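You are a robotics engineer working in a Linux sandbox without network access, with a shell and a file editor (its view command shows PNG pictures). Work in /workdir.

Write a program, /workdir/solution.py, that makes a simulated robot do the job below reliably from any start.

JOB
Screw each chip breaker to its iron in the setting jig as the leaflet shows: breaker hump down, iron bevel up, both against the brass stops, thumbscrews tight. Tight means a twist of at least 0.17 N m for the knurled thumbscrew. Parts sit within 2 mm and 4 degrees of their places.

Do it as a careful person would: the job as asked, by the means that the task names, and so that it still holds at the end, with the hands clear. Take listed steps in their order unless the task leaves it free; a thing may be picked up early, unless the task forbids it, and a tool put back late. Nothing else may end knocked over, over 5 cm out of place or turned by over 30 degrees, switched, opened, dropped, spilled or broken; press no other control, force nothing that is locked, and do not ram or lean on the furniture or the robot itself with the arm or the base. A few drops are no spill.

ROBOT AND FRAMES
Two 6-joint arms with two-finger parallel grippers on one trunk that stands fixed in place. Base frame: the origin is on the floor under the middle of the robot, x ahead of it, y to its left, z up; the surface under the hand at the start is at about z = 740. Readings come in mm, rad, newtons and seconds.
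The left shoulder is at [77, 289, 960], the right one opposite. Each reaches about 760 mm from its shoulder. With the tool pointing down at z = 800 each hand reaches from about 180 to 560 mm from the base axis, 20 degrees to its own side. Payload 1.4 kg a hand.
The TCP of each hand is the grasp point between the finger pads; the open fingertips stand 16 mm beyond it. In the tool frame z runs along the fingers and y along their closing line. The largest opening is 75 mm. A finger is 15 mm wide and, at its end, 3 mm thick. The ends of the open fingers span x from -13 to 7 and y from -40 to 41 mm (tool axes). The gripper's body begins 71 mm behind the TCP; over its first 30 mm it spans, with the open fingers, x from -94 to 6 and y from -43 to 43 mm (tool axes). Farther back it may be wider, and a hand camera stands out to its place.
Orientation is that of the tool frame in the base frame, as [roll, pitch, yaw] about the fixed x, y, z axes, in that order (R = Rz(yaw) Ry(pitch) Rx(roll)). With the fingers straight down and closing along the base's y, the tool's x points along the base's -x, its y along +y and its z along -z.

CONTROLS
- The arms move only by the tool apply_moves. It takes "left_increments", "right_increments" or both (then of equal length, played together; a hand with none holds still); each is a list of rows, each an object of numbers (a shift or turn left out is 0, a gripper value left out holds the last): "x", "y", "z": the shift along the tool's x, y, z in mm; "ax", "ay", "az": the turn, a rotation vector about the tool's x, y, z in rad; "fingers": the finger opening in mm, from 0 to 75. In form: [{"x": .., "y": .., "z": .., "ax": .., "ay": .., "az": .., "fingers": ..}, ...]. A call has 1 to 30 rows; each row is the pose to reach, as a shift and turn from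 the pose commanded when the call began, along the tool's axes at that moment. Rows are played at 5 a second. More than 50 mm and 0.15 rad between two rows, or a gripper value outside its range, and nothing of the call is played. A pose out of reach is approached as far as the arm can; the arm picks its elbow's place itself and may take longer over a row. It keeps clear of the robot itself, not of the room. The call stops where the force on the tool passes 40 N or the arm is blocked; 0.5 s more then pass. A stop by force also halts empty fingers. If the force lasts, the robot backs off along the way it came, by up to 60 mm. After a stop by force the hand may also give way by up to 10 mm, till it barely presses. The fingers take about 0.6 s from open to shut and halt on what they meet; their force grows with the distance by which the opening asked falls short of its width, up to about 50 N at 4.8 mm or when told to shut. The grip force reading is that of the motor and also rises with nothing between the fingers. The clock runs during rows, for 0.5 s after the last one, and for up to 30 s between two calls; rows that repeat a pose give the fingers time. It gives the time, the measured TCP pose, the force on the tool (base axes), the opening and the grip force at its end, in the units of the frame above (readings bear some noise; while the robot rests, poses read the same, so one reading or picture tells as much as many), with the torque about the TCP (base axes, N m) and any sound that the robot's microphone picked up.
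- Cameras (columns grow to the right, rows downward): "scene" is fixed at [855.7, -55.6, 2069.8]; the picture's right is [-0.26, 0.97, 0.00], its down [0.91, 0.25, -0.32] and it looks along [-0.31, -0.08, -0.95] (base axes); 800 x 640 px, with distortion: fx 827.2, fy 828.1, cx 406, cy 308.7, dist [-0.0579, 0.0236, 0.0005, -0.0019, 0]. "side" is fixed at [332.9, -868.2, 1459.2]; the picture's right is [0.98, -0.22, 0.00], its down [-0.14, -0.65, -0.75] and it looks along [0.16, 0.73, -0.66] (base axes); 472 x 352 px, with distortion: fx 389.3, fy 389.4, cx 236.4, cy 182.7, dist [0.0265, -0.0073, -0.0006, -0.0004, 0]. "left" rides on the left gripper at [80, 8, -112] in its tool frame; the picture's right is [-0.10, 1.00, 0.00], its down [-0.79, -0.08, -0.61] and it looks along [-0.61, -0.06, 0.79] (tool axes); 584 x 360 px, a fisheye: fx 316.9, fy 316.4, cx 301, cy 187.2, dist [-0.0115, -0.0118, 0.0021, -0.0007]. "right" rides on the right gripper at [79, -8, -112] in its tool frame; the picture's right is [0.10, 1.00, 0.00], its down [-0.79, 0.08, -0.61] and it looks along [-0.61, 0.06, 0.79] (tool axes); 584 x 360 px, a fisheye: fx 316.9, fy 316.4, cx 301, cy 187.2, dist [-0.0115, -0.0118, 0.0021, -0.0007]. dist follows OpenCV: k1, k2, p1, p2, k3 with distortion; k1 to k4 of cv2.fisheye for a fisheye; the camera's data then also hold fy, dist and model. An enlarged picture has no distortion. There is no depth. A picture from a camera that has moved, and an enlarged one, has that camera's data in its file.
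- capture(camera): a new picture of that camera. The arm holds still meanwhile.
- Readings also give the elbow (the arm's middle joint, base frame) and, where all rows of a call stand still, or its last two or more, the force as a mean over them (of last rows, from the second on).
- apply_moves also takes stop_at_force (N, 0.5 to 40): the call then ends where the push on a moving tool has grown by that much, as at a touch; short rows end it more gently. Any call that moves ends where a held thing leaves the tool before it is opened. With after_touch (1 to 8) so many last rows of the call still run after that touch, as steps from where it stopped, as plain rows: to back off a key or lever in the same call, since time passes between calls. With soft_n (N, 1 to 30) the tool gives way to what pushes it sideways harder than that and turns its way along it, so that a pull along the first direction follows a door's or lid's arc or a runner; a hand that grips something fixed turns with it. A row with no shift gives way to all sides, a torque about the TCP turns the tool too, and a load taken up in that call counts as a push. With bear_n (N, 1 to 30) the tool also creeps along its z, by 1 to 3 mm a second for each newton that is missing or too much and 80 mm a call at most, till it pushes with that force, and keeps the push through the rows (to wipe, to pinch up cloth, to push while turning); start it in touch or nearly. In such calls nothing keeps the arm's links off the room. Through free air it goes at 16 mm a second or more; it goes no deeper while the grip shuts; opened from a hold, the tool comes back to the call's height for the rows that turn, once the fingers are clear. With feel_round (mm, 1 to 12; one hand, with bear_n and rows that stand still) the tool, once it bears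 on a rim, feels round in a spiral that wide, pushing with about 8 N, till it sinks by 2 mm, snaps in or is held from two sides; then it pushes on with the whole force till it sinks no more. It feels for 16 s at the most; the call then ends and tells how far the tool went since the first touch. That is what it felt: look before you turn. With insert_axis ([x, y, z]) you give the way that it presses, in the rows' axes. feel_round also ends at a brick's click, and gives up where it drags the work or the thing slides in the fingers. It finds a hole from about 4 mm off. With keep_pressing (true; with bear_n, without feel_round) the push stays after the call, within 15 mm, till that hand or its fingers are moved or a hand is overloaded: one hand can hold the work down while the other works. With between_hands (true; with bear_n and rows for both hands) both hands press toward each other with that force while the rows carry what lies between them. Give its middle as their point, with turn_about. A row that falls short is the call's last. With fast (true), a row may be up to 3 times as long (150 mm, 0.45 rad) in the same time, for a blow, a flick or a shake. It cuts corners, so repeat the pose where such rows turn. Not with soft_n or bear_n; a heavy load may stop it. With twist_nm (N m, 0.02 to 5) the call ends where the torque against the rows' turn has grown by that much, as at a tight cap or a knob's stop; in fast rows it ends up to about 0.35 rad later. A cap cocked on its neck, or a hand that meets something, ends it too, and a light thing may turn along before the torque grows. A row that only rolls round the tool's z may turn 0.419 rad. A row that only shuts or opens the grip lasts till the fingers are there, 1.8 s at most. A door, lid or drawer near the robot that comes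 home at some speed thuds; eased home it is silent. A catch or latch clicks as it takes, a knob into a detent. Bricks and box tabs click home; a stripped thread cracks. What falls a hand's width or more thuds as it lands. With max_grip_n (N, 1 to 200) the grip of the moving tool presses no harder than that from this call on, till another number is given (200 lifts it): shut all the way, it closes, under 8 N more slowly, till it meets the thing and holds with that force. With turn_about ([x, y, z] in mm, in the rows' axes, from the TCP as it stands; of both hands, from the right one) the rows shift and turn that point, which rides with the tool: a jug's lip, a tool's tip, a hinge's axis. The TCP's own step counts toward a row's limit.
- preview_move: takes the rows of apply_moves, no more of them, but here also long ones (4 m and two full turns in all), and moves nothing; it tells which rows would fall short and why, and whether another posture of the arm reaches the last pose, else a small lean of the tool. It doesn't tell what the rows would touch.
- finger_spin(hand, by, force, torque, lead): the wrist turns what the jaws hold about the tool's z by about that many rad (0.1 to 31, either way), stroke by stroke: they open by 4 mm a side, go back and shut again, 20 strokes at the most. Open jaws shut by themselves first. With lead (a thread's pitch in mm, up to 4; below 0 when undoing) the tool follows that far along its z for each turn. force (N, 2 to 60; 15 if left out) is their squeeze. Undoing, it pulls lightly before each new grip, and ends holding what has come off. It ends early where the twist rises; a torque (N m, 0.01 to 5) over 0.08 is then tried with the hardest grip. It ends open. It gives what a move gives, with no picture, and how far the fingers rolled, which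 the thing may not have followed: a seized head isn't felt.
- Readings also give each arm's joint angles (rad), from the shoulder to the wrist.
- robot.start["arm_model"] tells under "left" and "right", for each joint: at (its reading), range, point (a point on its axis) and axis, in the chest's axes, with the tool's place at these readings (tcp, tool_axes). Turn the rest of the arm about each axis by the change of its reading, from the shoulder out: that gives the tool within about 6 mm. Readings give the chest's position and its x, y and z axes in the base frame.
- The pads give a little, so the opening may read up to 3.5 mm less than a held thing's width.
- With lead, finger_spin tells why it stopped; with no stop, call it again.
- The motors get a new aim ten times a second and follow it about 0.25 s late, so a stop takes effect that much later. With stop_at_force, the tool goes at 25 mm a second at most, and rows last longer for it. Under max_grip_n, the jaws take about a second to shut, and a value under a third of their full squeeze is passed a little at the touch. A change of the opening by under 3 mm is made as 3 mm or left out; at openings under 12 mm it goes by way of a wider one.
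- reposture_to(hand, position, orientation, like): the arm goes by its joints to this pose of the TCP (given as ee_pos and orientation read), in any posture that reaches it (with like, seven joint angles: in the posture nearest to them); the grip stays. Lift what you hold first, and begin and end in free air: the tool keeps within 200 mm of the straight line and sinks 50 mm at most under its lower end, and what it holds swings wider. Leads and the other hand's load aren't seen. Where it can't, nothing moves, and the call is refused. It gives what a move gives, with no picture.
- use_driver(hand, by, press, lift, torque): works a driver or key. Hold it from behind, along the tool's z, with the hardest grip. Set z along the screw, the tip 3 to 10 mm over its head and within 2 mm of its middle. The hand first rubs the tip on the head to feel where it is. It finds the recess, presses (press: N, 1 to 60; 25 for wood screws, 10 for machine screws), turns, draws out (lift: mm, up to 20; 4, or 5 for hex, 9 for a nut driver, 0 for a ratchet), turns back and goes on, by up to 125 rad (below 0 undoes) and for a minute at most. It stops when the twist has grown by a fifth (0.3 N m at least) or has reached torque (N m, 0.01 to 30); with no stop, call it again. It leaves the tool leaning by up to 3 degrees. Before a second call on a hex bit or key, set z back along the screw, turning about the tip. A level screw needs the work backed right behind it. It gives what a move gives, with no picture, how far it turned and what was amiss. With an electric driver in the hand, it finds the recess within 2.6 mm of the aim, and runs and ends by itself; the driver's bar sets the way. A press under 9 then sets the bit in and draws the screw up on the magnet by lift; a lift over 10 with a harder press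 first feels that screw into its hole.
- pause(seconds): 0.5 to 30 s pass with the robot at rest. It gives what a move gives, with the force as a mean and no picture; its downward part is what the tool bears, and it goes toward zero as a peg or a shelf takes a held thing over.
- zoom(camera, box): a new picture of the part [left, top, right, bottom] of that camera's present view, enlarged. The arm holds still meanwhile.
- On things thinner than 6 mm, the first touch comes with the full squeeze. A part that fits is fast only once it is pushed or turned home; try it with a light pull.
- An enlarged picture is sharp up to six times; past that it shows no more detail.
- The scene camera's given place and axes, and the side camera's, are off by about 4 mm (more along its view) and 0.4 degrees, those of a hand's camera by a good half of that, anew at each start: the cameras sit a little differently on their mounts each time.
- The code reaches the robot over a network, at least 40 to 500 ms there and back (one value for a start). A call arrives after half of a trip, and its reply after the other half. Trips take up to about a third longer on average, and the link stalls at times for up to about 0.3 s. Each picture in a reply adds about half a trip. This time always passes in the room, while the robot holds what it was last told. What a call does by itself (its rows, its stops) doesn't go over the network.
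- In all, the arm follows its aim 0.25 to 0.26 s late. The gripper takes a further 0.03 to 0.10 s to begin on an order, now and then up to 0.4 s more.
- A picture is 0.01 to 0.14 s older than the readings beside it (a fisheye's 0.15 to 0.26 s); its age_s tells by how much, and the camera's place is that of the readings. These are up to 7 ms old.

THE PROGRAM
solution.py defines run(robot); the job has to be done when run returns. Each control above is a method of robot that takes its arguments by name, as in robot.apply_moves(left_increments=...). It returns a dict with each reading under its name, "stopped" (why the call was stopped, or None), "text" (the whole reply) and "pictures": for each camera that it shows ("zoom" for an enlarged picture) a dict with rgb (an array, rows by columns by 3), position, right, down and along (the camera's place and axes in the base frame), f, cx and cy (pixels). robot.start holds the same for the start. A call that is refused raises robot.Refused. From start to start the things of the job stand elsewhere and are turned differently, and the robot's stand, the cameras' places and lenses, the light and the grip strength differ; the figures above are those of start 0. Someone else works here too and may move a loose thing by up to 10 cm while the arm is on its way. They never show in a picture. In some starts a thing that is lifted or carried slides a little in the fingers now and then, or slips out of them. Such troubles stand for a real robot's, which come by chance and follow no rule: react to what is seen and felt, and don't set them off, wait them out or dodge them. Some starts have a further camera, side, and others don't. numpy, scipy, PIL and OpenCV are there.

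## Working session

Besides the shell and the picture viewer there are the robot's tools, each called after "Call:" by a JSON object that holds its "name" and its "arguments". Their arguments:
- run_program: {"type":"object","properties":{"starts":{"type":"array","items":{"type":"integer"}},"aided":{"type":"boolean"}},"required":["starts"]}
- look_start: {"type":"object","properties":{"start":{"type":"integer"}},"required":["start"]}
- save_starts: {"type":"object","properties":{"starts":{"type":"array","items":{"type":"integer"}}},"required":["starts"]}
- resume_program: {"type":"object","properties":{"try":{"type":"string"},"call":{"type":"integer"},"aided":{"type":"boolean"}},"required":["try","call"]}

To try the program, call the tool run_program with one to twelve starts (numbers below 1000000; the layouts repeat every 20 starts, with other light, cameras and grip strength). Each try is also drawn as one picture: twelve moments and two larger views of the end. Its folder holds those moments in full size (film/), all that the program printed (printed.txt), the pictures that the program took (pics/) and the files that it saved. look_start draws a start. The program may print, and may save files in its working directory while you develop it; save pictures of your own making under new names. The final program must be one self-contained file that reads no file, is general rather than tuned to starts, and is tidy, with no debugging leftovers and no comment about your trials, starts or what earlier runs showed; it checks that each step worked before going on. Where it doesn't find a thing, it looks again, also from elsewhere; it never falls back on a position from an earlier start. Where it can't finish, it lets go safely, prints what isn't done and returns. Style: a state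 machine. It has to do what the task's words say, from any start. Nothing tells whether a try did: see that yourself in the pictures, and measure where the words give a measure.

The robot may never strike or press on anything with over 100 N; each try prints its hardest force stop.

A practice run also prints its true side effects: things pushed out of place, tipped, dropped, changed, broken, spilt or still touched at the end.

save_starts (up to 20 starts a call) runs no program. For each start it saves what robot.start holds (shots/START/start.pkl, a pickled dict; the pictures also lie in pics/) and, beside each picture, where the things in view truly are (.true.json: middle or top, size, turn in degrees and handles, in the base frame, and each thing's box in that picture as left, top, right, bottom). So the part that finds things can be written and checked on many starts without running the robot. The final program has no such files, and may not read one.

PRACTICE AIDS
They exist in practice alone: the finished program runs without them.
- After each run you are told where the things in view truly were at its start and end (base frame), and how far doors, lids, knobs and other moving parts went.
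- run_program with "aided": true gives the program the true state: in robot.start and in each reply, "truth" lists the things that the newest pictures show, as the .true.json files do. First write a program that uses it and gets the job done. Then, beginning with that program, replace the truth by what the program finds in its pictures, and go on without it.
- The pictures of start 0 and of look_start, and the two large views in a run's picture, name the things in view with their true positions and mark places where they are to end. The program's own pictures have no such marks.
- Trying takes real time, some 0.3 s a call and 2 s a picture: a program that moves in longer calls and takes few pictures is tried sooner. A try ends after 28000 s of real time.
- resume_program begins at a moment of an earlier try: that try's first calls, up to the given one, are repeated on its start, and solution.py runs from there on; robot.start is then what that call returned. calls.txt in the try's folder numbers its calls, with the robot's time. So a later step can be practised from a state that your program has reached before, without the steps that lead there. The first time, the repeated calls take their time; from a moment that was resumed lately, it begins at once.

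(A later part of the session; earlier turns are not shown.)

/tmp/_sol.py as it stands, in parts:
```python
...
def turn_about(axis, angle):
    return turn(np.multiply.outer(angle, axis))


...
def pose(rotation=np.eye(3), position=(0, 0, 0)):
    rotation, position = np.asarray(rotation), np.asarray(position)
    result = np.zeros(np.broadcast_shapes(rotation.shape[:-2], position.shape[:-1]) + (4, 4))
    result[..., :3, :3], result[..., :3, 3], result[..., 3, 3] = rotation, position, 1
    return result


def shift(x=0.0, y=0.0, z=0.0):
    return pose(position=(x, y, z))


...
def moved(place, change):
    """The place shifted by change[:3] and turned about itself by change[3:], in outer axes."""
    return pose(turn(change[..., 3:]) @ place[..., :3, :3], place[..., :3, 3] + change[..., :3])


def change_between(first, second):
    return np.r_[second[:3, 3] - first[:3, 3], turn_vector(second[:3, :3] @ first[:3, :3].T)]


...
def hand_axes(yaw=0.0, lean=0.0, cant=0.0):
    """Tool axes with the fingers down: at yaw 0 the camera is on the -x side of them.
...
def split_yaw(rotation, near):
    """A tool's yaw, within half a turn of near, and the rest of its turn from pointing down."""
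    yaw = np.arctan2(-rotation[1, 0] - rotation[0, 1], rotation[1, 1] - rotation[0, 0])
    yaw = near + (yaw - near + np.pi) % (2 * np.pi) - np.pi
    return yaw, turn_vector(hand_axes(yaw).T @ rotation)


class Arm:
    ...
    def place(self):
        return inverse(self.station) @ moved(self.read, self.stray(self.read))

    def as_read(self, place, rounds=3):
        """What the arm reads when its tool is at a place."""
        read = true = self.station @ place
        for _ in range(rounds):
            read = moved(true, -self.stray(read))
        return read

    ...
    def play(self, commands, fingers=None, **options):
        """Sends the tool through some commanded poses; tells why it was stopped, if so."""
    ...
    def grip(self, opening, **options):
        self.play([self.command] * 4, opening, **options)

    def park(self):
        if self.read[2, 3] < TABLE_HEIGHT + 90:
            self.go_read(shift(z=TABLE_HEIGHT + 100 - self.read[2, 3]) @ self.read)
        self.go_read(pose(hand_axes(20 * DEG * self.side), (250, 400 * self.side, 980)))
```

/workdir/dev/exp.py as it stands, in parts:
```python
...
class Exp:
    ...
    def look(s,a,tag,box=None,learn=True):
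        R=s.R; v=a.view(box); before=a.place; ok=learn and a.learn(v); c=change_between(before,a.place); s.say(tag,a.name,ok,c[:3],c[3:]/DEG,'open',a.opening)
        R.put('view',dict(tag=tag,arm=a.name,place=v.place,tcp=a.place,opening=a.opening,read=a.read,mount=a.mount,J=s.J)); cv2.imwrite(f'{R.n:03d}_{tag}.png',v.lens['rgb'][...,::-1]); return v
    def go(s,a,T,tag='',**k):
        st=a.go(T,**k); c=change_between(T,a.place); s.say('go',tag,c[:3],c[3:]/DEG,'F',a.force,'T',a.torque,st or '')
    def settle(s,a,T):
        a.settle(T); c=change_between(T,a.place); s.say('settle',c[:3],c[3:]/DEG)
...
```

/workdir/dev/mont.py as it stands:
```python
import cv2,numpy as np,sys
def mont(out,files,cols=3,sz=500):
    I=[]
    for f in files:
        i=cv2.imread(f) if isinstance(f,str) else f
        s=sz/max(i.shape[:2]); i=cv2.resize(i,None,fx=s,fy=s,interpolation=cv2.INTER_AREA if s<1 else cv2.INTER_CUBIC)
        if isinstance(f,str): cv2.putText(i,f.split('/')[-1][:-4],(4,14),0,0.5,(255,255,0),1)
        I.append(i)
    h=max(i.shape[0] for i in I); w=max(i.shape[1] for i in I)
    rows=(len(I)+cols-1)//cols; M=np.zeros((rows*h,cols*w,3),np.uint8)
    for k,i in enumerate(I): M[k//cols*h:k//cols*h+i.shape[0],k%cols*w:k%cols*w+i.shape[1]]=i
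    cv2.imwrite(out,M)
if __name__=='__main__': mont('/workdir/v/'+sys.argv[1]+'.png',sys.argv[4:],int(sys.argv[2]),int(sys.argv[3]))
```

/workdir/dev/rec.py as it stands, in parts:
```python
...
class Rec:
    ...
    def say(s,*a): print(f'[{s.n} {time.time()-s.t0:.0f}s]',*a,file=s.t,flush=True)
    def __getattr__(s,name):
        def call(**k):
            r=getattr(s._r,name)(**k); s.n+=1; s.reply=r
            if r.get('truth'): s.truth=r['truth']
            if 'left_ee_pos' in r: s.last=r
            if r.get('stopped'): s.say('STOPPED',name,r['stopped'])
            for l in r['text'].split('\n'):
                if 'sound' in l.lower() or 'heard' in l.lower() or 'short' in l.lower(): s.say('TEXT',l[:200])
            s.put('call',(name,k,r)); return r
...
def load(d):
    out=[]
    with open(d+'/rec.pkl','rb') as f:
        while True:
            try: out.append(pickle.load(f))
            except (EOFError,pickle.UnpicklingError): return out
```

```bash
cd /workdir/runs; python3 - <<'EOF'
import sys; sys.path.insert(0,'/workdir/dev')
from rec import load
import collections
for d in('008_start3','011_start3','012_start3'):
  C=collections.defaultdict(list)
  for n,k,x in load(d):
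    if k=='call':
        for l in x[2]['text'].split('\n'):
            key=l.split(':')[0]
            if not any(w in key for w in('ee_pos','orientation','_force','torque','grip_w','joint','elbow','time_s','chest')): C[l[:90]].append(n)
  print(d,{k:v[:6] for k,v in C.items()})
for n,k,x in load('012_start3'):
    if k=='call' and x[0]=='apply_moves':
        r=x[2]; print(n,x[1].get('max_grip_n',''),x[1].get('twist_nm',''),r['right_wrist_torque'],r['right_grip_width'],[(t['centre'],t['yaw'],t['tilt'],t['foot_top_z']) for t in r['truth'] if ('thumb' in t['name'] and t['centre'][0]>380)],[(t['centre'][1:],t['yaw'],t['tilt']) for t in r['truth'] if 'narrow' in t['name']])
EOF
```

```text
008_start3 {'left_mean force: [-2.22, -1.17, -1.26]': [1], 'right_mean force: [-0.25, -0.16, -0.47]': [1], 'left_mean force: [-1.32, -0.52, -0.5]': [2], 'right_mean force: [0.16, 0.07, -0.16]': [2], 'taken': [3, 5, 7, 9, 12, 15], 'left_mean force: [-3.56, 3.88, -0.72]': [4], 'right_mean force: [1.54, -0.45, 0.75]': [4], 'left_mean force: [-2.02, 3.8, -0.29]': [6], 'right_mean force: [0.94, -0.03, 0.05]': [6], 'left_mean force: [-0.83, 1.2, -0.58]': [8], 'right_mean force: [0.84, -0.31, 0.42]': [8], 'left_mean force: [3.43, -3.18, -0.18]': [10], 'right_mean force: [0.86, -0.55, 0.15]': [10], 'left_mean force: [1.97, -2.16, -0.18]': [11], 'right_mean force: [1.09, 0.06, -0.02]': [11], '1.68 times; it has an f, cx and cy of its own': [13, 16, 19, 22, 34, 37], 'left_mean force: [-0.79, 0.35, -0.89]': [14], 'right_mean force: [0.56, -0.28, 0.0]': [14], 'left_mean force: [-0.99, 0.75, -0.52]': [17], 'right_mean force: [0.25, -0.2, 0.15]': [17], 'left_mean force: [2.05, -1.65, -0.29]': [20], 'right_mean force: [0.45, -0.05, 0.18]': [20], 'left_mean force: [1.4, -0.93, -0.13]': [23], 'right_mean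 force: [0.45, -0.25, 0.27]': [23], 'left_mean force: [-0.09, 0.06, -1.14]': [24], 'right_mean force: [0.18, 0.23, 0.01]': [24], 'left_mean force: [0.15, -0.24, -0.28]': [25], 'right_mean force: [-2.78, -1.74, -0.61]': [25], 'left_mean force: [0.04, 0.13, -0.14]': [27], 'right_mean force: [-0.74, -1.23, 0.27]': [27], 'left_mean force: [0.17, 0.13, -0.52]': [29], 'right_mean force: [-0.36, -0.55, -0.13]': [29], 'left_mean force: [0.45, -0.1, 0.0]': [31], 'right_mean force: [0.48, 0.42, -0.71]': [31], 'left_mean force: [0.3, 0.11, -0.23]': [32], 'right_mean force: [0.95, 0.74, -0.48]': [32], 'left_mean force: [0.13, 0.21, -0.23]': [35], 'right_mean force: [-0.17, 0.14, -0.96]': [35], 'left_mean force: [0.25, 0.05, -0.1]': [38], 'right_mean force: [1.98, 0.82, -0.35]': [38], 'left_mean force: [0.15, 0.04, -0.01]': [41], 'right_mean force: [1.3, 0.72, 0.26]': [41], 'left_mean force: [0.35, 0.04, 0.08]': [44], 'right_mean force: [0.41, 0.45, -0.15]': [44], 'left_mean force: [0.03, -0.21, -0.62]': [45], 'right_mean force: [-0.75, 0.09, -1.31]': [45], 'left_mean force: [-2.13, 1.22, 0.49]': [46], 'right_mean force: [-0.35, 0.11, -0.77]': [46], 'left_mean force: [-0.89, 0.68, 1.13]': [48], 'right_mean force: [-0.39, 0.31, -0.99]': [48], 'left_mean force: [-0.4, 0.17, 2.61]': [52], 'right_mean force: [0.01, -0.1, -0.31]': [52], 'left_mean force: [0.3, -0.69, 2.64]': [54], 'right_mean force: [-0.12, -0.08, -0.15]': [54], 'left_mean force: [0.4, 0.1, -2.86]': [56], 'right_mean force: [0.13, -0.05, -0.4]': [56], 'left_mean force: [-3.56, 3.34, -0.27]': [58], 'right_mean force: [-0.08, -0.09, -0.48]': [58], 'left_mean force: [0.11, -0.13, 0.81]': [60], 'right_mean force: [-0.11, 0.31, -0.17]': [60], 'left_mean force: [-3.28, 3.04, 1.24]': [65], 'right_mean force: [0.24, -0.25, -0.06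]': [65], 'left_mean force: [-2.7, 2.25, 1.4]': [67], 'right_mean force: [0.16, 0.04, -0.39]': [67], 'left_mean force: [0.14, -0.12, -2.3]': [69], 'right_mean force: [-0.1, -0.11, -0.25]': [69], 'left_mean force: [0.76, -1.26, -1.46]': [70], 'right_mean force: [0.18, 0.0, -0.23]': [70], 'left_mean force: [0.15, -0.57, -1.57]': [72], 'right_mean force: [0.31, -0.36, 0.06]': [72], 'left_mean force: [-1.47, -0.78, -2.0]': [73], 'right_mean force: [0.12, -0.2, -0.43]': [73], 'left_mean force: [-0.47, -0.33, -0.82]': [74], 'right_mean force: [-3.56, 0.29, 0.26]': [74], 'left_mean force: [-0.27, -0.26, -0.28]': [76], 'right_mean force: [-0.33, -0.38, 1.61]': [76], 'left_mean force: [-0.49, -0.25, -0.02]': [81], 'right_mean force: [0.14, 0.08, 1.35]': [81], 'left_mean force: [-0.55, -0.26, -0.21]': [83], 'right_mean force: [1.28, 0.43, 2.31]': [83], 'left_mean force: [-0.49, -0.38, -0.44]': [85], 'right_mean force: [0.83, -0.07, -2.86]': [85], 'left_mean force: [-0.1, -0.04, -0.19]': [87], 'right_mean force: [-2.3, -2.04, -0.98]': [87], 'left_mean force: [0.15, -0.1, -0.38]': [89], 'right_mean force: [1.3, 0.77, 0.13]': [89], 'left_mean force: [0.0, 0.25, 0.08]': [94], 'right_mean force: [-0.62, -0.64, 8.39]': [94], 'left_mean force: [-0.09, -0.21, -0.23]': [96], 'right_mean force: [-0.82, -0.63, 0.02]': [96], 'left_mean force: [-0.05, 0.05, -0.22]': [98], 'right_mean force: [0.36, 0.43, -1.81]': [98], 'left_mean force: [0.07, -0.14, -0.01]': [99], 'right_mean force: [-1.1, -0.77, -1.0]': [99], 'left_mean force: [0.08, -0.55, 0.44]': [101], 'right_mean force: [1.57, -0.38, -0.02]': [101], 'left_mean force: [-0.22, -0.1, -0.07]': [103], 'right_mean force: [0.17, -0.33, 1.26]': [103], 'left_mean force: [0.7, -0.28, 0.04]': [108], 'right_mean force: [-0.16, -0.18, 1.79]': [108], 'left_mean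 force: [-0.03, -0.01, 0.02]': [110], 'right_mean force: [-1.88, 0.27, 1.11]': [110], 'left_mean force: [0.01, -0.1, -0.11]': [112], 'right_mean force: [0.41, -0.7, -3.12]': [112], 'left_mean force: [0.08, -0.34, -0.12]': [114], 'right_mean force: [-2.58, -2.2, -1.39]': [114], 'left_mean force: [0.36, 0.49, -0.11]': [116], 'right_mean force: [-3.52, -2.06, -0.26]': [116], 'left_mean force: [-0.3, -0.1, -0.25]': [121], 'right_mean force: [-0.89, -0.51, 1.45]': [121], 'left_mean force: [0.0, -0.09, -0.13]': [123], 'right_mean force: [-0.02, 0.0, 0.06]': [123], 'left_mean force: [-0.27, 0.09, 0.09]': [125], 'right_mean force: [0.39, 0.13, -2.02]': [125], 'left_mean force: [0.05, -0.2, -0.11]': [126], 'right_mean force: [-0.24, -0.34, -1.04]': [126], 'left_mean force: [0.04, -0.14, 0.05]': [128], 'right_mean force: [0.29, 0.02, -2.02]': [128], 'left_mean force: [0.0, 0.13, -0.24]': [129], 'right_mean force: [-1.49, 0.38, -1.55]': [129], '1.99 times; it has an f, cx and cy of its own': [130]}
011_start3 {'left_mean force: [-0.12, -0.1, -0.01]': [1], 'right_mean force: [0.62, 0.41, 0.98]': [1], 'left_mean force: [-0.04, 0.03, -0.1]': [2], 'right_mean force: [-2.71, -2.0, 0.64]': [2], 'taken': [3, 22, 41, 59, 78, 91], 'left_mean force: [0.09, 0.06, -0.03]': [7], 'right_mean force: [0.12, 0.23, -0.36]': [7], 'left_mean force: [0.03, 0.16, 0.09]': [8], 'right_mean force: [-3.5, -3.79, -0.16]': [8], '3.08 times; it has an f, cx and cy of its own': [9, 14, 19, 28, 33, 38], 'left_mean force: [-0.26, -0.05, -0.04]': [10], 'right_mean force: [1.04, 0.88, -0.42]': [10], 'left_mean force: [-0.01, 0.13, -0.19]': [11], 'right_mean force: [-1.01, -0.66, 0.06]': [11], 'left_mean force: [-0.06, 0.14, 0.04]': [12], 'right_mean force: [-3.22, -2.07, 0.16]': [12], 'left_mean force: [-0.4, 0.41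, -0.27]': [13], 'right_mean force: [-2.99, -3.87, 0.32]': [13], 'left_mean force: [-0.13, 0.08, -0.16]': [15], 'right_mean force: [-1.98, -1.75, 0.0]': [15], 'left_mean force: [-0.09, -0.06, -0.12]': [16], 'right_mean force: [-4.05, -2.52, 0.64]': [16], 'left_mean force: [-0.04, 0.03, -0.01]': [17], 'right_mean force: [1.27, 1.02, -0.09]': [17], 'left_mean force: [-0.45, -0.09, -0.06]': [18], 'right_mean force: [-3.06, -3.56, 0.01]': [18], 'left_mean force: [-0.01, 0.05, 0.03]': [20], 'right_mean force: [-2.38, -2.45, 0.16]': [20], 'left_mean force: [0.14, -0.02, 0.18]': [21], 'right_mean force: [1.03, 0.57, 0.19]': [21], 'left_mean force: [-0.11, 0.01, -0.15]': [26], 'right_mean force: [-2.01, -1.26, -0.17]': [26], 'left_mean force: [-0.07, 0.12, 0.04]': [27], 'right_mean force: [-3.76, -4.0, 0.19]': [27], 'left_mean force: [0.12, 0.26, -0.16]': [29], 'right_mean force: [-2.28, -2.62, 0.24]': [29], 'left_mean force: [-0.19, 0.04, -0.01]': [30], 'right_mean force: [-1.71, -1.03, -0.01]': [30], 'left_mean force: [-0.12, 0.19, -0.14]': [31], 'right_mean force: [0.21, 0.41, 0.65]': [31], 'left_mean force: [-0.1, 0.33, -0.45]': [32], 'right_mean force: [-3.12, -3.02, 0.41]': [32], 'left_mean force: [-0.1, -0.01, -0.22]': [34], 'right_mean force: [-2.21, -2.16, -0.03]': [34], 'left_mean force: [0.08, 0.15, -0.08]': [35], 'right_mean force: [-3.92, -2.02, 0.34]': [35], 'left_mean force: [-0.1, -0.02, 0.23]': [36], 'right_mean force: [-3.09, -1.86, 0.09]': [36], 'left_mean force: [0.08, 0.03, -0.08]': [37], 'right_mean force: [-2.06, -1.94, 0.75]': [37], 'left_mean force: [-0.11, 0.01, -0.16]': [39], 'right_mean force: [-0.98, -1.29, 0.32]': [39], 'left_mean force: [-0.11, 0.1, -0.38]': [40], 'right_mean force: [-0.25, 0.35, 0.02]': [40], 'left_mean force: [-0.13, -0.27, 0.03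]': [44], 'right_mean force: [2.09, 1.83, -0.33]': [44], 'left_mean force: [0.06, 0.12, 0.07]': [45], 'right_mean force: [-3.54, -3.84, 0.28]': [45], 'left_mean force: [0.05, 0.12, -0.24]': [47], 'right_mean force: [-2.02, -2.17, 0.38]': [47], 'left_mean force: [0.12, -0.12, 0.17]': [48], 'right_mean force: [0.48, 0.39, 0.1]': [48], 'left_mean force: [-0.07, -0.06, 0.07]': [49], 'right_mean force: [0.07, 0.26, 0.77]': [49], 'left_mean force: [-0.21, 0.17, -0.24]': [50], 'right_mean force: [0.54, 0.63, 0.69]': [50], 'left_mean force: [-0.04, -0.13, -0.21]': [52], 'right_mean force: [-1.81, -2.07, 0.36]': [52], 'left_mean force: [0.02, 0.04, -0.14]': [53], 'right_mean force: [-3.11, -1.97, 1.11]': [53], 'left_mean force: [-0.04, 0.02, -0.1]': [54], 'right_mean force: [-1.94, -1.3, 1.1]': [54], 'left_mean force: [-0.44, 0.06, -0.12]': [55], 'right_mean force: [-3.09, -4.67, 0.73]': [55], 'left_mean force: [0.02, 0.04, -0.18]': [57], 'right_mean force: [1.65, 1.62, 1.14]': [57], 'left_mean force: [-0.19, -0.38, 0.02]': [58], 'right_mean force: [-4.01, -2.28, 0.47]': [58], 'left_mean force: [-0.11, -0.05, 0.14]': [63], 'right_mean force: [-1.74, -1.29, 0.15]': [63], 'left_mean force: [-0.09, 0.01, 0.01]': [64], 'right_mean force: [-0.29, -2.36, 0.65]': [64], 'left_mean force: [-0.1, 0.06, -0.08]': [66], 'right_mean force: [1.33, 0.99, 1.33]': [66], 'left_mean force: [-0.2, 0.11, -0.16]': [67], 'right_mean force: [-2.63, -1.5, 0.61]': [67], 'left_mean force: [0.11, 0.2, 0.17]': [68], 'right_mean force: [0.2, 0.22, 0.57]': [68], 'left_mean force: [0.16, 0.17, -0.26]': [69], 'right_mean force: [-2.23, -3.44, -0.05]': [69], 'left_mean force: [-0.01, 0.0, -0.06]': [71], 'right_mean force: [0.68, 0.26, 0.25]': [71], 'left_mean force: [-0.08, -0.09, 0.03]': [72], 'right_mean force: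 [1.43, 1.64, 0.53]': [72], 'left_mean force: [-0.1, -0.12, 0.13]': [73], 'right_mean force: [-0.25, -0.13, 0.19]': [73], 'left_mean force: [0.13, -0.46, 0.14]': [74], 'right_mean force: [-2.15, -2.91, 0.28]': [74], 'left_mean force: [-0.02, 0.08, -0.1]': [76], 'right_mean force: [0.82, 0.34, 0.11]': [76], 'left_mean force: [0.18, -0.11, -0.1]': [77], 'right_mean force: [-1.09, -0.46, 0.2]': [77], 'left_mean force: [-0.17, 0.14, -0.05]': [81], 'right_mean force: [1.27, 0.91, 0.55]': [81], 'left_mean force: [-0.01, -0.05, 0.0]': [82], 'right_mean force: [-2.5, -2.15, 1.49]': [82], 'left_mean force: [-0.04, -0.02, 0.12]': [84], 'right_mean force: [-1.37, -1.12, 1.15]': [84], 'left_mean force: [-0.08, 0.08, 0.1]': [85], 'right_mean force: [-3.42, -2.23, 0.57]': [85], 'left_mean force: [-0.19, 0.0, -0.11]': [86], 'right_mean force: [1.53, 1.37, 0.11]': [86], 'left_mean force: [0.06, 0.04, 0.16]': [87], 'right_mean force: [-2.53, -2.79, 1.63]': [87], 'left_mean force: [-0.15, -0.02, 0.03]': [89], 'right_mean force: [-2.35, -2.81, 0.91]': [89], 'left_mean force: [0.18, -0.13, -0.24]': [90], 'right_mean force: [-0.33, -0.43, -1.13]': [90], 'left_mean force: [0.0, -0.15, 0.33]': [92], 'right_mean force: [-0.34, -0.08, -2.06]': [92], 'left_mean force: [0.05, -0.14, -0.01]': [93], 'right_mean force: [-2.62, 1.15, -1.71]': [93]}
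012_start3 {'left_mean force: [-0.01, -0.18, -0.04]': [1], 'right_mean force: [-2.31, -2.14, 0.8]': [1], 'left_mean force: [-0.05, 0.04, 0.15]': [2], 'right_mean force: [-2.89, -2.2, 0.25]': [2], 'taken': [3, 22, 54], 'left_mean force: [-0.01, -0.14, -0.24]': [7], 'right_mean force: [-0.78, -0.47, 1.6]': [7], 'stopped in row 2 (right hand): the torque grew by the amount asked; the commanded pose is ': [8, 13, 18], '3.08 times; it has an f, cx and cy of its own': [9, 14, 19, 31, 41, 51], 'left_mean force: [-0.11, -0.1, 0.02]': [10], 'right_mean force: [-3.48, -2.48, 0.38]': [10], 'left_mean force: [-0.13, -0.14, 0.16]': [11], 'right_mean force: [2.84, 2.12, 0.74]': [11], 'left_mean force: [0.03, 0.15, 0.18]': [12], 'right_mean force: [-1.7, -1.17, 0.9]': [12], 'left_mean force: [-0.1, 0.08, -0.11]': [15], 'right_mean force: [-2.85, -2.26, 0.32]': [15], 'left_mean force: [-0.06, -0.09, 0.03]': [16], 'right_mean force: [-3.06, -2.31, 0.53]': [16], 'left_mean force: [-0.1, -0.03, -0.07]': [17], 'right_mean force: [2.21, 1.43, 0.52]': [17], 'left_mean force: [-0.28, -0.25, -0.09]': [20], 'right_mean force: [-2.3, -1.52, 0.18]': [20], 'left_mean force: [-0.16, 0.18, -0.06]': [21], 'right_mean force: [-3.04, -2.11, 0.51]': [21], 'left_mean force: [0.0, -0.11, -0.09]': [24], 'right_mean force: [-0.65, -0.05, 0.17]': [24], 'left_mean force: [0.18, 0.44, -0.38]': [25], 'right_mean force: [2.02, 0.87, 3.02]': [25], 'left_mean force: [0.05, 0.15, 0.29]': [26], 'right_mean force: [3.07, 2.51, 1.99]': [26], 'left_mean force: [-0.28, -0.08, 0.22]': [27], 'right_mean force: [1.48, -0.03, 0.13]': [27], 'left_mean force: [-0.23, -0.53, 0.18]': [28], 'right_mean force: [-1.17, -1.12, 0.03]': [28], 'left_mean force: [-0.33, 0.24, 0.33]': [29], 'right_mean force: [-3.54, -3.82, 1.65]': [29],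 'left_mean force: [-0.21, -0.1, -0.17]': [30], 'right_mean force: [-2.28, -4.11, 0.93]': [30], 'left_mean force: [0.06, -0.06, 0.34]': [32], 'right_mean force: [-0.63, -0.53, 1.24]': [32], 'left_mean force: [0.15, 0.26, 0.18]': [33], 'right_mean force: [-1.86, -0.98, -0.02]': [33], 'left_mean force: [0.0, -0.07, 0.12]': [34], 'right_mean force: [-0.4, -0.19, 0.43]': [34], 'left_mean force: [-0.08, 0.17, -0.29]': [35], 'right_mean force: [3.36, 1.85, 1.28]': [35], 'left_mean force: [-0.16, -0.05, 0.13]': [36], 'right_mean force: [4.74, 3.2, 0.19]': [36], 'left_mean force: [0.28, -0.23, -0.12]': [37], 'right_mean force: [-1.39, -1.42, 0.07]': [37], 'left_mean force: [-0.16, -0.16, 0.31]': [38], 'right_mean force: [-0.71, -1.43, -0.2]': [38], 'left_mean force: [0.37, -0.17, 0.38]': [39], 'right_mean force: [-3.04, -3.68, -0.34]': [39], 'left_mean force: [0.18, -0.45, -0.06]': [40], 'right_mean force: [-2.16, -3.09, -0.19]': [40], 'left_mean force: [-0.17, 0.12, -0.02]': [42], 'right_mean force: [2.06, 1.92, -0.64]': [42], 'left_mean force: [0.0, 0.08, 0.03]': [43], 'right_mean force: [-3.19, -2.23, 0.28]': [43], 'left_mean force: [0.08, -0.21, -0.12]': [44], 'right_mean force: [0.82, 1.15, 1.18]': [44], 'left_mean force: [-0.21, 0.26, -0.35]': [45], 'right_mean force: [1.4, 0.9, 2.09]': [45], 'left_mean force: [-0.14, 0.12, -0.11]': [46], 'right_mean force: [3.3, 1.75, 1.44]': [46], 'left_mean force: [-0.09, 0.12, 0.02]': [47], 'right_mean force: [-1.57, -2.28, 0.29]': [47], 'left_mean force: [0.29, 0.0, -0.04]': [48], 'right_mean force: [-2.68, -3.48, 0.36]': [48], 'left_mean force: [-0.31, 0.33, 0.3]': [49], 'right_mean force: [-1.92, -2.99, 0.7]': [49], 'left_mean force: [0.16, 0.13, -0.07]': [50], 'right_mean force: [-0.84, -2.45, 0.3]': [50], 'left_mean force: [0.05,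 0.06, 0.11]': [52], 'right_mean force: [1.79, 1.69, 1.73]': [52], 'left_mean force: [-0.26, 0.08, -0.52]': [53], 'right_mean force: [0.28, -0.14, -1.28]': [53], 'left_mean force: [0.12, -0.11, 0.02]': [55], 'right_mean force: [-0.58, -0.96, -1.71]': [55], 'left_mean force: [0.19, -0.05, 0.14]': [56], 'right_mean force: [-2.41, 1.0, -1.7]': [56]}
1   [0.03, 0.01, 0.06] 35.7 [([400.0, 0.0, 771.0], -62.0, 0, [763.0, 780.0])] [([0.0, 764.0], 180.0, 0), ([0.0, 768.0], 180.0, 0)]
2   [0.0, -0.04, 0.01] 35.7 [([400.0, 0.0, 771.0], -61.0, 0, [763.0, 780.0])] [([0.0, 764.0], 180.0, 0), ([0.0, 768.0], -180.0, 0)]
4   [-0.03, 0.01, 0.01] 35.7 [([400.0, 0.0, 771.0], -61.0, 0, [763.0, 780.0])] [([0.0, 764.0], 180.0, 0), ([0.0, 768.0], -180.0, 0)]
5   [-0.03, -0.03, 0.0] 35.7 [([400.0, 0.0, 771.0], -61.0, 0, [763.0, 780.0])] [([0.0, 764.0], 180.0, 0), ([0.0, 768.0], -180.0, 0)]
6   [-0.02, -0.03, -0.01] 35.7 [([400.0, 0.0, 771.0], -61.0, 0, [763.0, 780.0])] [([0.0, 764.0], 180.0, 0), ([0.0, 768.0], -180.0, 0)]
7 45  [0.01, -0.02, -0.04] 21.2 [([400.0, 0.0, 771.0], -61.0, 0, [763.0, 780.0])] [([0.0, 764.0], -180.0, 0), ([0.0, 768.0], -180.0, 0)]
8  0.25 [0.02, -0.05, -0.19] 21.2 [([400.0, 0.0, 771.0], -61.0, 0, [763.0, 780.0])] [([0.0, 764.0], -180.0, 0), ([0.0, 768.0], -180.0, 0)]
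10   [-0.03, -0.02, 0.0] 36.2 [([400.0, 0.0, 771.0], -61.0, 0, [763.0, 780.0])] [([0.0, 764.0], -180.0, 0), ([0.0, 768.0], -180.0, 0)]
11   [-0.02, 0.04, -0.06] 36.2 [([400.0, 0.0, 771.0], -61.0, 0, [763.0, 780.0])] [([0.0, 764.0], -180.0, 0), ([0.0, 768.0], -180.0, 0)]
12 45  [0.05, -0.1, -0.01] 21.2 [([400.0, 0.0, 771.0], -61.0, 0, [763.0, 780.0])] [([0.0, 764.0], 180.0, 0), ([0.0, 768.0], -180.0, 0)]
13  0.25 [0.0, 0.13, -0.24] 21.2 [([400.0, 0.0, 771.0], -61.0, 0, [763.0, 780.0])] [([0.0, 764.0], -180.0, 0), ([0.0, 768.0], -180.0, 0)]
15   [-0.01, 0.0, -0.06] 36.2 [([400.0, 0.0, 771.0], -61.0, 0, [763.0, 780.0])] [([0.0, 764.0], -180.0, 0), ([0.0, 768.0], -180.0, 0)]
16   [-0.02, -0.03, 0.0] 36.2 [([400.0, 0.0, 771.0], -61.0, 0, [763.0, 780.0])] [([0.0, 764.0], -180.0, 0), ([0.0, 768.0], -180.0, 0)]
17 45  [-0.1, 0.21, -0.04] 21.2 [([400.0, 0.0, 772.0], -61.0, 0, [763.0, 780.0])] [([0.0, 764.0], -180.0, 0), ([0.0, 768.0], -180.0, 0)]
18  0.35 [-0.04, 0.02, -0.14] 21.2 [([400.0, 0.0, 771.0], -61.0, 0, [763.0, 780.0])] [([0.0, 764.0], -180.0, 0), ([0.0, 768.0], -180.0, 0)]
20   [0.0, -0.01, -0.04] 36.2 [([400.0, 0.0, 771.0], -61.0, 0, [763.0, 780.0])] [([0.0, 764.0], -180.0, 0), ([0.0, 768.0], -180.0, 0)]
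21   [0.0, -0.03, -0.04] 36.2 [([400.0, 0.0, 771.0], -61.0, 0, [763.0, 780.0])] [([0.0, 764.0], -180.0, 0), ([0.0, 768.0], -180.0, 0)]
23   [-0.01, 0.01, -0.01] 36.2 [([400.0, 0.0, 771.0], -61.0, 0, [763.0, 780.0])] [([0.0, 764.0], -180.0, 0), ([0.0, 768.0], -180.0, 0)]
24 45  [0.03, -0.12, -0.04] 21.2 [([400.0, 0.0, 771.0], -61.0, 0, [763.0, 780.0])] [([0.0, 764.0], 180.0, 0), ([0.0, 768.0], -180.0, 0)]
25  3 [-0.02, 0.07, 0.33] 21.5 [([400.0, 0.0, 771.0], -61.0, 0, [763.0, 780.0])] [([0.0, 764.0], 180.0, 0), ([0.0, 768.0], 180.0, 0)]
26  3 [-0.01, 0.41, 0.49] 21.5 [([400.0, 0.0, 771.0], -62.0, 0, [763.0, 780.0])] [([0.0, 764.0], 180.0, 0), ([0.0, 768.0], 180.0, 0)]
27  3 [0.08, 0.06, 0.49] 21.2 [([400.0, 0.0, 771.0], -62.0, 0, [763.0, 780.0])] [([0.0, 764.0], 180.0, 0), ([0.0, 768.0], 180.0, 0)]
28  3 [0.05, -0.1, 0.25] 21.2 [([400.0, 0.0, 771.0], -62.0, 0, [763.0, 780.0])] [([0.0, 764.0], 180.0, 0), ([0.0, 768.0], 180.0, 0)]
29  3 [0.08, -0.07, 0.29] 21.5 [([400.0, 0.0, 771.0], -62.0, 0, [763.0, 780.0])] [([0.0, 764.0], 180.0, 0), ([0.0, 768.0], 180.0, 0)]
30  3 [0.0, -0.16, 0.42] 21.5 [([400.0, 0.0, 771.0], -62.0, 0, [763.0, 780.0])] [([0.0, 764.0], 180.0, 0), ([0.0, 768.0], 180.0, 0)]
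32   [-0.03, 0.04, 0.02] 35.4 [([400.0, 0.0, 771.0], -62.0, 0, [763.0, 780.0])] [([0.0, 764.0], 180.0, 0), ([0.0, 768.0], 180.0, 0)]
33   [-0.01, -0.06, -0.02] 35.4 [([400.0, 0.0, 771.0], -61.0, 0, [763.0, 780.0])] [([0.0, 764.0], -180.0, 0), ([0.0, 768.0], -180.0, 0)]
34 200  [0.01, -0.05, -0.03] 21.2 [([400.0, 0.0, 771.0], -61.0, 0, [763.0, 780.0])] [([0.0, 764.0], -180.0, 0), ([0.0, 768.0], -180.0, 0)]
35  3 [-0.06, 0.06, 0.36] 21.2 [([400.0, 0.0, 771.0], -62.0, 0, [763.0, 780.0])] [([0.0, 764.0], 180.0, 0), ([0.0, 768.0], 180.0, 0)]
36  3 [0.0, 0.08, 0.53] 21.5 [([400.0, 0.0, 771.0], -62.0, 0, [763.0, 780.0])] [([0.0, 764.0], 180.0, 0), ([0.0, 768.0], 180.0, 0)]
37  3 [0.08, -0.03, 0.14] 21.5 [([400.0, 0.0, 771.0], -86.0, 0, [763.0, 780.0])] [([0.0, 764.0], 180.0, 0), ([0.0, 768.0], 180.0, 0)]
38  3 [0.09, 0.07, 0.18] 21.5 [([400.0, 0.0, 771.0], -108.0, 1, [763.0, 780.0])] [([0.0, 764.0], 180.0, 1), ([0.0, 768.0], 180.0, 1)]
39  3 [0.07, 0.03, 0.18] 21.5 [([400.0, 0.0, 772.0], -130.0, 0, [763.0, 780.0])] [([0.0, 764.0], 180.0, 0), ([0.0, 768.0], 180.0, 0)]
40  3 [0.07, -0.07, 0.27] 21.5 [([400.0, 0.0, 772.0], -152.0, 0, [763.0, 780.0])] [([0.0, 764.0], 180.0, 0), ([0.0, 768.0], 180.0, 0)]
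42   [-0.02, 0.0, 0.05] 36.5 [([399.0, 0.0, 771.0], -152.0, 0, [763.0, 780.0])] [([0.0, 764.0], 180.0, 0), ([0.0, 768.0], -180.0, 0)]
43   [0.02, 0.0, 0.0] 36.5 [([399.0, 0.0, 771.0], -151.0, 0, [763.0, 780.0])] [([0.0, 764.0], 180.0, 0), ([0.0, 768.0], -180.0, 0)]
44 200  [0.0, 0.03, 0.01] 21.2 [([399.0, 0.0, 771.0], -151.0, 0, [763.0, 780.0])] [([0.0, 764.0], 180.0, 0), ([0.0, 768.0], -180.0, 0)]
45  3 [-0.08, 0.51, 0.35] 21.2 [([400.0, 0.0, 771.0], -151.0, 0, [763.0, 780.0])] [([0.0, 764.0], 180.0, 0), ([0.0, 768.0], 180.0, 0)]
46  3 [0.07, 0.18, 0.62] 21.5 [([400.0, 0.0, 771.0], -151.0, 0, [763.0, 780.0])] [([0.0, 764.0], 180.0, 0), ([0.0, 768.0], 180.0, 0)]
47  3 [0.0, -0.12, 0.59] 21.2 [([399.0, 0.0, 771.0], -151.0, 0, [763.0, 780.0])] [([0.0, 764.0], 180.0, 0), ([0.0, 768.0], 180.0, 0)]
48  3 [0.05, -0.01, 0.22] 21.2 [([399.0, 0.0, 771.0], -173.0, 0, [763.0, 780.0])] [([0.0, 764.0], 180.0, 0), ([0.0, 768.0], 180.0, 0)]
49  3 [0.07, 0.04, 0.22] 21.2 [([400.0, 0.0, 771.0], 166.0, 0, [762.0, 780.0])] [([0.0, 764.0], 180.0, 0), ([0.0, 768.0], 180.0, 0)]
50  3 [0.07, 0.04, 0.47] 21.2 [([400.0, 0.0, 771.0], 160.0, 0, [762.0, 780.0])] [([0.0, 764.0], 180.0, 0), ([0.0, 768.0], 180.0, 0)]
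52   [0.11, -0.05, 0.07] 36.2 [([400.0, 0.0, 771.0], 160.0, 0, [763.0, 780.0])] [([0.0, 764.0], 180.0, 0), ([1.0, 768.0], 180.0, 0)]
53   [0.0, 0.03, 0.05] 36.2 [([400.0, 0.0, 771.0], 160.0, 0, [763.0, 780.0])] [([0.0, 764.0], 180.0, 0), ([0.0, 768.0], 180.0, 0)]
55   [0.05, -0.01, 0.05] 36.2 [([400.0, 0.0, 771.0], 160.0, 0, [763.0, 780.0])] [([0.0, 764.0], 180.0, 0), ([0.0, 768.0], 180.0, 0)]
56   [-0.01, -0.01, -0.04] 36.2 [([400.0, 0.0, 771.0], 160.0, 0, [763.0, 780.0])] [([0.0, 764.0], 180.0, 0), ([0.0, 768.0], 180.0, 0)]
```

```bash
cd /workdir/dev; python3 - <<'EOF'
s=open('rec.py').read()
s=s.replace("""                if 'sound' in l.lower() or 'heard' in l.lower() or 'short' in l.lower(): s.say('TEXT',l[:200])""","""                if l and not l.startswith(('left','right','time_s','chest','taken','stopped')) and 'f, cx and cy' not in l: s.say('TEXT',l[:200])""")
open('rec.py','w').write(s)
EOF
tail -6 /workdir/runs/012_start3/calls.txt | tr '\n' ';'; cat > /workdir/solution.py <<'EOF'
import sys; sys.path.insert(0,'/workdir/dev')
from exp import *
def run(robot):
    E=Exp(robot,'009_start3',3); R=E.R; a=E.arms['right']; ZB=[220,110,400,250]
    def tr(): return [t for t in R.truth if 'thumb' in t['name'] and t['centre'][0]>380][0]
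    def G(yaw,z,lean=20): return pose(turn_about(Z,yaw*DEG),(-75,80,z))@pose(hand_axes(0,lean*DEG))@shift(x=1,z=-14)
    a.grip(36); z=34.5
    for i in range(9):
        E.go(a,G(100,z),'back',fingers=36)
        if i%3==0: E.look(a,'b'); E.settle(a,G(100,z))
        a.grip(0,max_grip_n=200); lag=change_between(a.read,a.command); out=[]
        for ys in np.split(np.linspace(100,-30,19)[1:],6):
            cmds=list(moved(np.array([a.as_read(G(y,z)) for y in ys]),lag))
            s=a.play(cmds+cmds[-1:]*2); out.append(f"{tr()['yaw']:.0f}/{a.torque[2]:.2f}")
        E.say('STROKE',i,*out,tr()['foot_top_z'])
        E.look(a,'sz',ZB,False)
        a.grip(36)
    E.go(a,shift(z=40)@a.place); E.look(a,'after'); a.park()
EOF
```

```text
305 623.0 s zoom;306 625.1 s apply_moves;307 626.8 s apply_moves;308 627.1 s capture;309 629.2 s apply_moves;310 634.0 s apply_moves;
```

Call:
{"name": "resume_program", "arguments": {"try": "012_start3", "call": 306, "aided": true}}

```text
start 3: the program crashed; ended at 713 s after 44 calls; force stops 1, the hardest at 42 N; side effects: cb jig is still touched; cb iron0 is still touched; picture: runs/013_start3/film.png
truly, at the start (base frame, mm): narrow chip breaker middle [360.0, 160.0, 756.0], turned -90.0 degrees; narrow plane iron middle [450.0, -350.0, 757.0], turned -90.0 degrees; medium chip breaker middle [450.0, 160.0, 756.0], turned -90.0 degrees; medium plane iron middle [270.0, -350.0, 757.0], turned -90.0 degrees; wide chip breaker middle [270.0, 160.0, 756.0], turned -90.0 degrees; wide plane iron middle [359.0, -349.0, 757.0], turned -91.0 degrees; knurled thumbscrew middle [212.0, 70.0, 749.0], turned 26.0 degrees; knurled thumbscrew middle [246.0, -97.0, 748.0], turned -14.0 degrees; knurled thumbscrew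 middle [240.0, -223.0, 749.0], turned 4.0 degrees; knurled handle bolt middle [460.0, 365.0, 812.0], turned -90.0 degrees; plane knob middle [360.0, 370.0, 774.0], turned -90.0 degrees; plane handle middle [360.0, 456.0, 805.0], turned -90.0 degrees; plane frog middle [245.0, 432.0, 752.0], turned -90.0 degrees; chip breaker leaflet middle [654.0, -131.0, 873.0], turned -107.0 degrees
truly, at the end (base frame, mm): narrow chip breaker middle [416.0, 0.0, 765.0], turned 180.0 degrees; narrow plane iron middle [396.0, 0.0, 768.0], turned 180.0 degrees; medium chip breaker middle [450.0, 160.0, 756.0], turned -90.0 degrees; medium plane iron middle [390.0, -80.0, 768.0], turned -180.0 degrees; wide chip breaker middle [270.0, 160.0, 756.0], turned -90.0 degrees; wide plane iron middle [359.0, -349.0, 757.0], turned -91.0 degrees; knurled thumbscrew middle [212.0, 70.0, 749.0], turned 26.0 degrees; knurled thumbscrew middle [246.0, -97.0, 748.0], turned -14.0 degrees; knurled thumbscrew middle [400.0, 0.0, 772.0], turned 161.0 degrees; plane handle middle [360.0, 456.0, 805.0], turned -90.0 degrees; plane frog middle [245.0, 432.0, 752.0], turned -90.0 degrees; plane knob middle [360.0, 370.0, 774.0], turned -90.0 degrees; knurled handle bolt middle [460.0, 365.0, 812.0], turned -90.0 degrees; chip breaker leaflet middle [654.0, -131.0, 873.0], turned -107.0 degrees; steel knob ring middle [235.0, 560.0, 744.0], turned -90.0 degrees; grey plane body middle [360.0, 690.0, 776.0], turned -90.0 degrees
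Traceback (most recent call last):
  File "solution.py", line 14, in run
    s=a.play(cmds+cmds[-1:]*2); out.append(f"{tr()['yaw']:.0f}/{a.torque[2]:.2f}")
  File "/tmp/_sol.py", line 642, in play
    reply = self.robot.apply_moves(**{f"{self.name}_increments": rows}, **options)
  File "/workdir/dev/rec.py", line 12, in call
    r=getattr(s._r,name)(**k); s.n+=1; s.reply=r
Refused: row 1 steps farther than a row can; nothing moved
```

```bash
cd /workdir/runs/013_start3; grep -E 'STROKE|STOP|TEXT' log.txt | cut -c1-220
```

```text
[13 19s] STROKE 0 160/0.70 160/0.40 160/0.63 160/0.70 160/0.54 160/0.43 [763.0, 780.0]
[23 36s] STROKE 1 161/0.67 160/0.42 160/0.62 160/0.71 160/0.49 160/0.44 [763.0, 780.0]
[32 51s] STOPPED apply_moves stopped in row 5 (right hand): the held thing left the tool; the commanded pose is now the measured one
[33 52s] STROKE 2 160/0.63 160/0.41 160/0.54 160/0.73 160/-0.02 161/0.06 [763.0, 780.0]
[43 70s] STOPPED apply_moves stopped in row 3 (right hand): the force on the tool passed its limit at 42 N (the readings are from after the stop); the commanded pose is now the measured one
[43 70s] TEXT stops so far: 1, the hardest at 42 N
```

```bash
cat > /workdir/solution.py <<'EOF'
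import sys; sys.path.insert(0,'/workdir/dev')
from exp import *
def run(robot):
    E=Exp(robot,'009_start3',3); R=E.R; a=E.arms['right']; ZB=[220,110,400,250]
    def tr(): return [t for t in R.truth if 'thumb' in t['name'] and t['centre'][0]>380][0]
    def G(yaw,z,lean=20): return pose(turn_about(Z,yaw*DEG),(-75,80,z))@pose(hand_axes(0,lean*DEG))@shift(x=1,z=-14)
    a.grip(36); z=34.5
    E.go(a,G(50,z),'back',fingers=36); E.look(a,'b'); E.settle(a,G(50,z)); E.look(a,'sz',[255,130,345,210],False)
    a.grip(0,max_grip_n=200); lag=change_between(a.read,a.command)
    for ys in ([52,54,56,58,61,65,70,80,90,100],[90,80,70,65,60,55,50,47,44,41,38,35,30,25,20,15,10,0]):
        out=[]; y0=split_yaw(a.place[:3,:3],0)[0]/DEG
        for y in ys:
            cmds=list(moved(np.array([a.as_read(G(k,z)) for k in np.linspace(y0,y,4)[1:]]),lag)); y0=y
            s=a.play(cmds+cmds[-1:]); out.append(f"{y}:{tr()['yaw']:.0f}/{a.torque[2]:.2f}")
            if s: break
        E.say('STROKE',*out,tr()['foot_top_z'])
    a.grip(36)
    E.go(a,shift(z=40)@a.place)
EOF
```

```text
(no output)
```

Call:
{"name": "resume_program", "arguments": {"try": "012_start3", "call": 306, "aided": true}}

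```text
start 3: the program ran to its end; ended at 687 s after 37 calls; force stops 0; side effects: none; picture: runs/014_start3/film.png
truly, at the start (base frame, mm): narrow chip breaker middle [360.0, 160.0, 756.0], turned -90.0 degrees; narrow plane iron middle [450.0, -350.0, 757.0], turned -90.0 degrees; medium chip breaker middle [450.0, 160.0, 756.0], turned -90.0 degrees; medium plane iron middle [270.0, -350.0, 757.0], turned -90.0 degrees; wide chip breaker middle [270.0, 160.0, 756.0], turned -90.0 degrees; wide plane iron middle [359.0, -349.0, 757.0], turned -91.0 degrees; knurled thumbscrew middle [212.0, 70.0, 749.0], turned 26.0 degrees; knurled thumbscrew middle [246.0, -97.0, 748.0], turned -14.0 degrees; knurled thumbscrew middle [240.0, -223.0, 749.0], turned 4.0 degrees; knurled handle bolt middle [460.0, 365.0, 812.0], turned -90.0 degrees; plane knob middle [360.0, 370.0, 774.0], turned -90.0 degrees; plane handle middle [360.0, 456.0, 805.0], turned -90.0 degrees; plane frog middle [245.0, 432.0, 752.0], turned -90.0 degrees; chip breaker leaflet middle [654.0, -131.0, 873.0], turned -107.0 degrees
truly, at the end (base frame, mm): narrow chip breaker middle [416.0, 0.0, 764.0], turned 180.0 degrees; narrow plane iron middle [396.0, 0.0, 768.0], turned 180.0 degrees; medium chip breaker middle [450.0, 160.0, 756.0], turned -90.0 degrees; medium plane iron middle [390.0, -80.0, 768.0], turned -180.0 degrees; wide chip breaker middle [270.0, 160.0, 756.0], turned -90.0 degrees; wide plane iron middle [359.0, -349.0, 757.0], turned -91.0 degrees; knurled thumbscrew middle [212.0, 70.0, 749.0], turned 26.0 degrees; knurled thumbscrew middle [246.0, -97.0, 748.0], turned -14.0 degrees; knurled thumbscrew middle [400.0, 0.0, 771.0], turned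 160.0 degrees; plane handle middle [360.0, 456.0, 805.0], turned -90.0 degrees; plane frog middle [245.0, 432.0, 752.0], turned -90.0 degrees; plane knob middle [360.0, 370.0, 774.0], turned -90.0 degrees; knurled handle bolt middle [460.0, 365.0, 812.0], turned -90.0 degrees; chip breaker leaflet middle [654.0, -131.0, 873.0], turned -107.0 degrees; steel knob ring middle [235.0, 560.0, 744.0], turned -90.0 degrees; grey plane body middle [360.0, 690.0, 776.0], turned -90.0 degrees
```

Call:
{"name": "resume_program", "arguments": {"try": "011_start3", "call": 254, "aided": true}}

```text
start 3: the program ran to its end; ended at 593 s after 38 calls; force stops 0; side effects: none; picture: runs/015_start3/film.png
truly, at the start (base frame, mm): narrow chip breaker middle [360.0, 160.0, 756.0], turned -90.0 degrees; narrow plane iron middle [450.0, -350.0, 757.0], turned -90.0 degrees; medium chip breaker middle [450.0, 160.0, 756.0], turned -90.0 degrees; medium plane iron middle [270.0, -350.0, 757.0], turned -90.0 degrees; wide chip breaker middle [270.0, 160.0, 756.0], turned -90.0 degrees; wide plane iron middle [359.0, -349.0, 757.0], turned -91.0 degrees; knurled thumbscrew middle [212.0, 70.0, 749.0], turned 26.0 degrees; knurled thumbscrew middle [246.0, -97.0, 748.0], turned -14.0 degrees; knurled thumbscrew middle [240.0, -223.0, 749.0], turned 4.0 degrees; knurled handle bolt middle [460.0, 365.0, 812.0], turned -90.0 degrees; plane knob middle [360.0, 370.0, 774.0], turned -90.0 degrees; plane handle middle [360.0, 456.0, 805.0], turned -90.0 degrees; plane frog middle [245.0, 432.0, 752.0], turned -90.0 degrees; chip breaker leaflet middle [654.0, -131.0, 873.0], turned -107.0 degrees
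truly, at the end (base frame, mm): narrow chip breaker middle [416.0, 0.0, 764.0], turned 180.0 degrees; narrow plane iron middle [396.0, 0.0, 768.0], turned 180.0 degrees; medium chip breaker middle [450.0, 160.0, 756.0], turned -90.0 degrees; medium plane iron middle [390.0, -80.0, 768.0], turned -180.0 degrees; wide chip breaker middle [270.0, 160.0, 756.0], turned -90.0 degrees; wide plane iron middle [359.0, -349.0, 757.0], turned -91.0 degrees; knurled thumbscrew middle [212.0, 70.0, 749.0], turned 26.0 degrees; knurled thumbscrew middle [246.0, -97.0, 748.0], turned -14.0 degrees; knurled thumbscrew middle [400.0, 0.0, 771.0], turned -117.0 degrees; plane handle middle [360.0, 456.0, 805.0], turned -90.0 degrees; plane frog middle [245.0, 432.0, 752.0], turned -90.0 degrees; plane knob middle [360.0, 370.0, 774.0], turned -90.0 degrees; knurled handle bolt middle [460.0, 365.0, 812.0], turned -90.0 degrees; chip breaker leaflet middle [654.0, -131.0, 873.0], turned -107.0 degrees; steel knob ring middle [235.0, 560.0, 744.0], turned -90.0 degrees; grey plane body middle [360.0, 690.0, 776.0], turned -90.0 degrees
```

```bash
cd /workdir/runs; grep -hE 'STROKE|STOP|TEXT' 014_start3/log.txt 015_start3/log.txt | cut -c1-420; python3 ../dev/mont.py a 2 584 014_start3/*sz.png 015_start3/*sz.png
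```

```text
[17 26s] STROKE 52:161/-0.20 54:161/-0.38 56:161/-0.40 58:161/-0.36 61:161/-0.60 65:162/-0.79 70:162/-0.68 80:162/-0.49 90:162/-0.58 100:162/-0.74 [763.0, 781.0]
[35 51s] STROKE 90:161/0.41 80:161/0.63 70:161/0.69 65:161/0.60 60:161/0.44 55:161/0.41 50:160/0.59 47:160/0.81 44:160/0.88 41:160/0.80 38:160/0.71 35:160/0.65 30:160/0.51 25:160/0.37 20:160/0.58 15:160/0.81 10:160/0.67 0:160/0.48 [763.0, 780.0]
[18 25s] STROKE 52:-61/-0.22 54:-60/-0.51 56:-60/-0.63 58:-59/-0.64 61:-59/-0.64 65:-58/-0.53 70:-58/-0.46 80:-57/-0.45 90:-57/-0.86 100:-56/-0.51 [763.0, 781.0]
[36 56s] STROKE 90:-57/0.58 80:-57/0.34 70:-58/0.73 65:-58/0.76 60:-58/0.65 55:-62/0.12 50:-67/0.12 47:-70/0.10 44:-73/0.12 41:-76/0.11 38:-79/0.10 35:-82/0.15 30:-87/0.09 25:-92/0.14 20:-97/0.12 15:-102/0.15 10:-107/0.15 0:-117/0.14 [763.0, 781.0]
```

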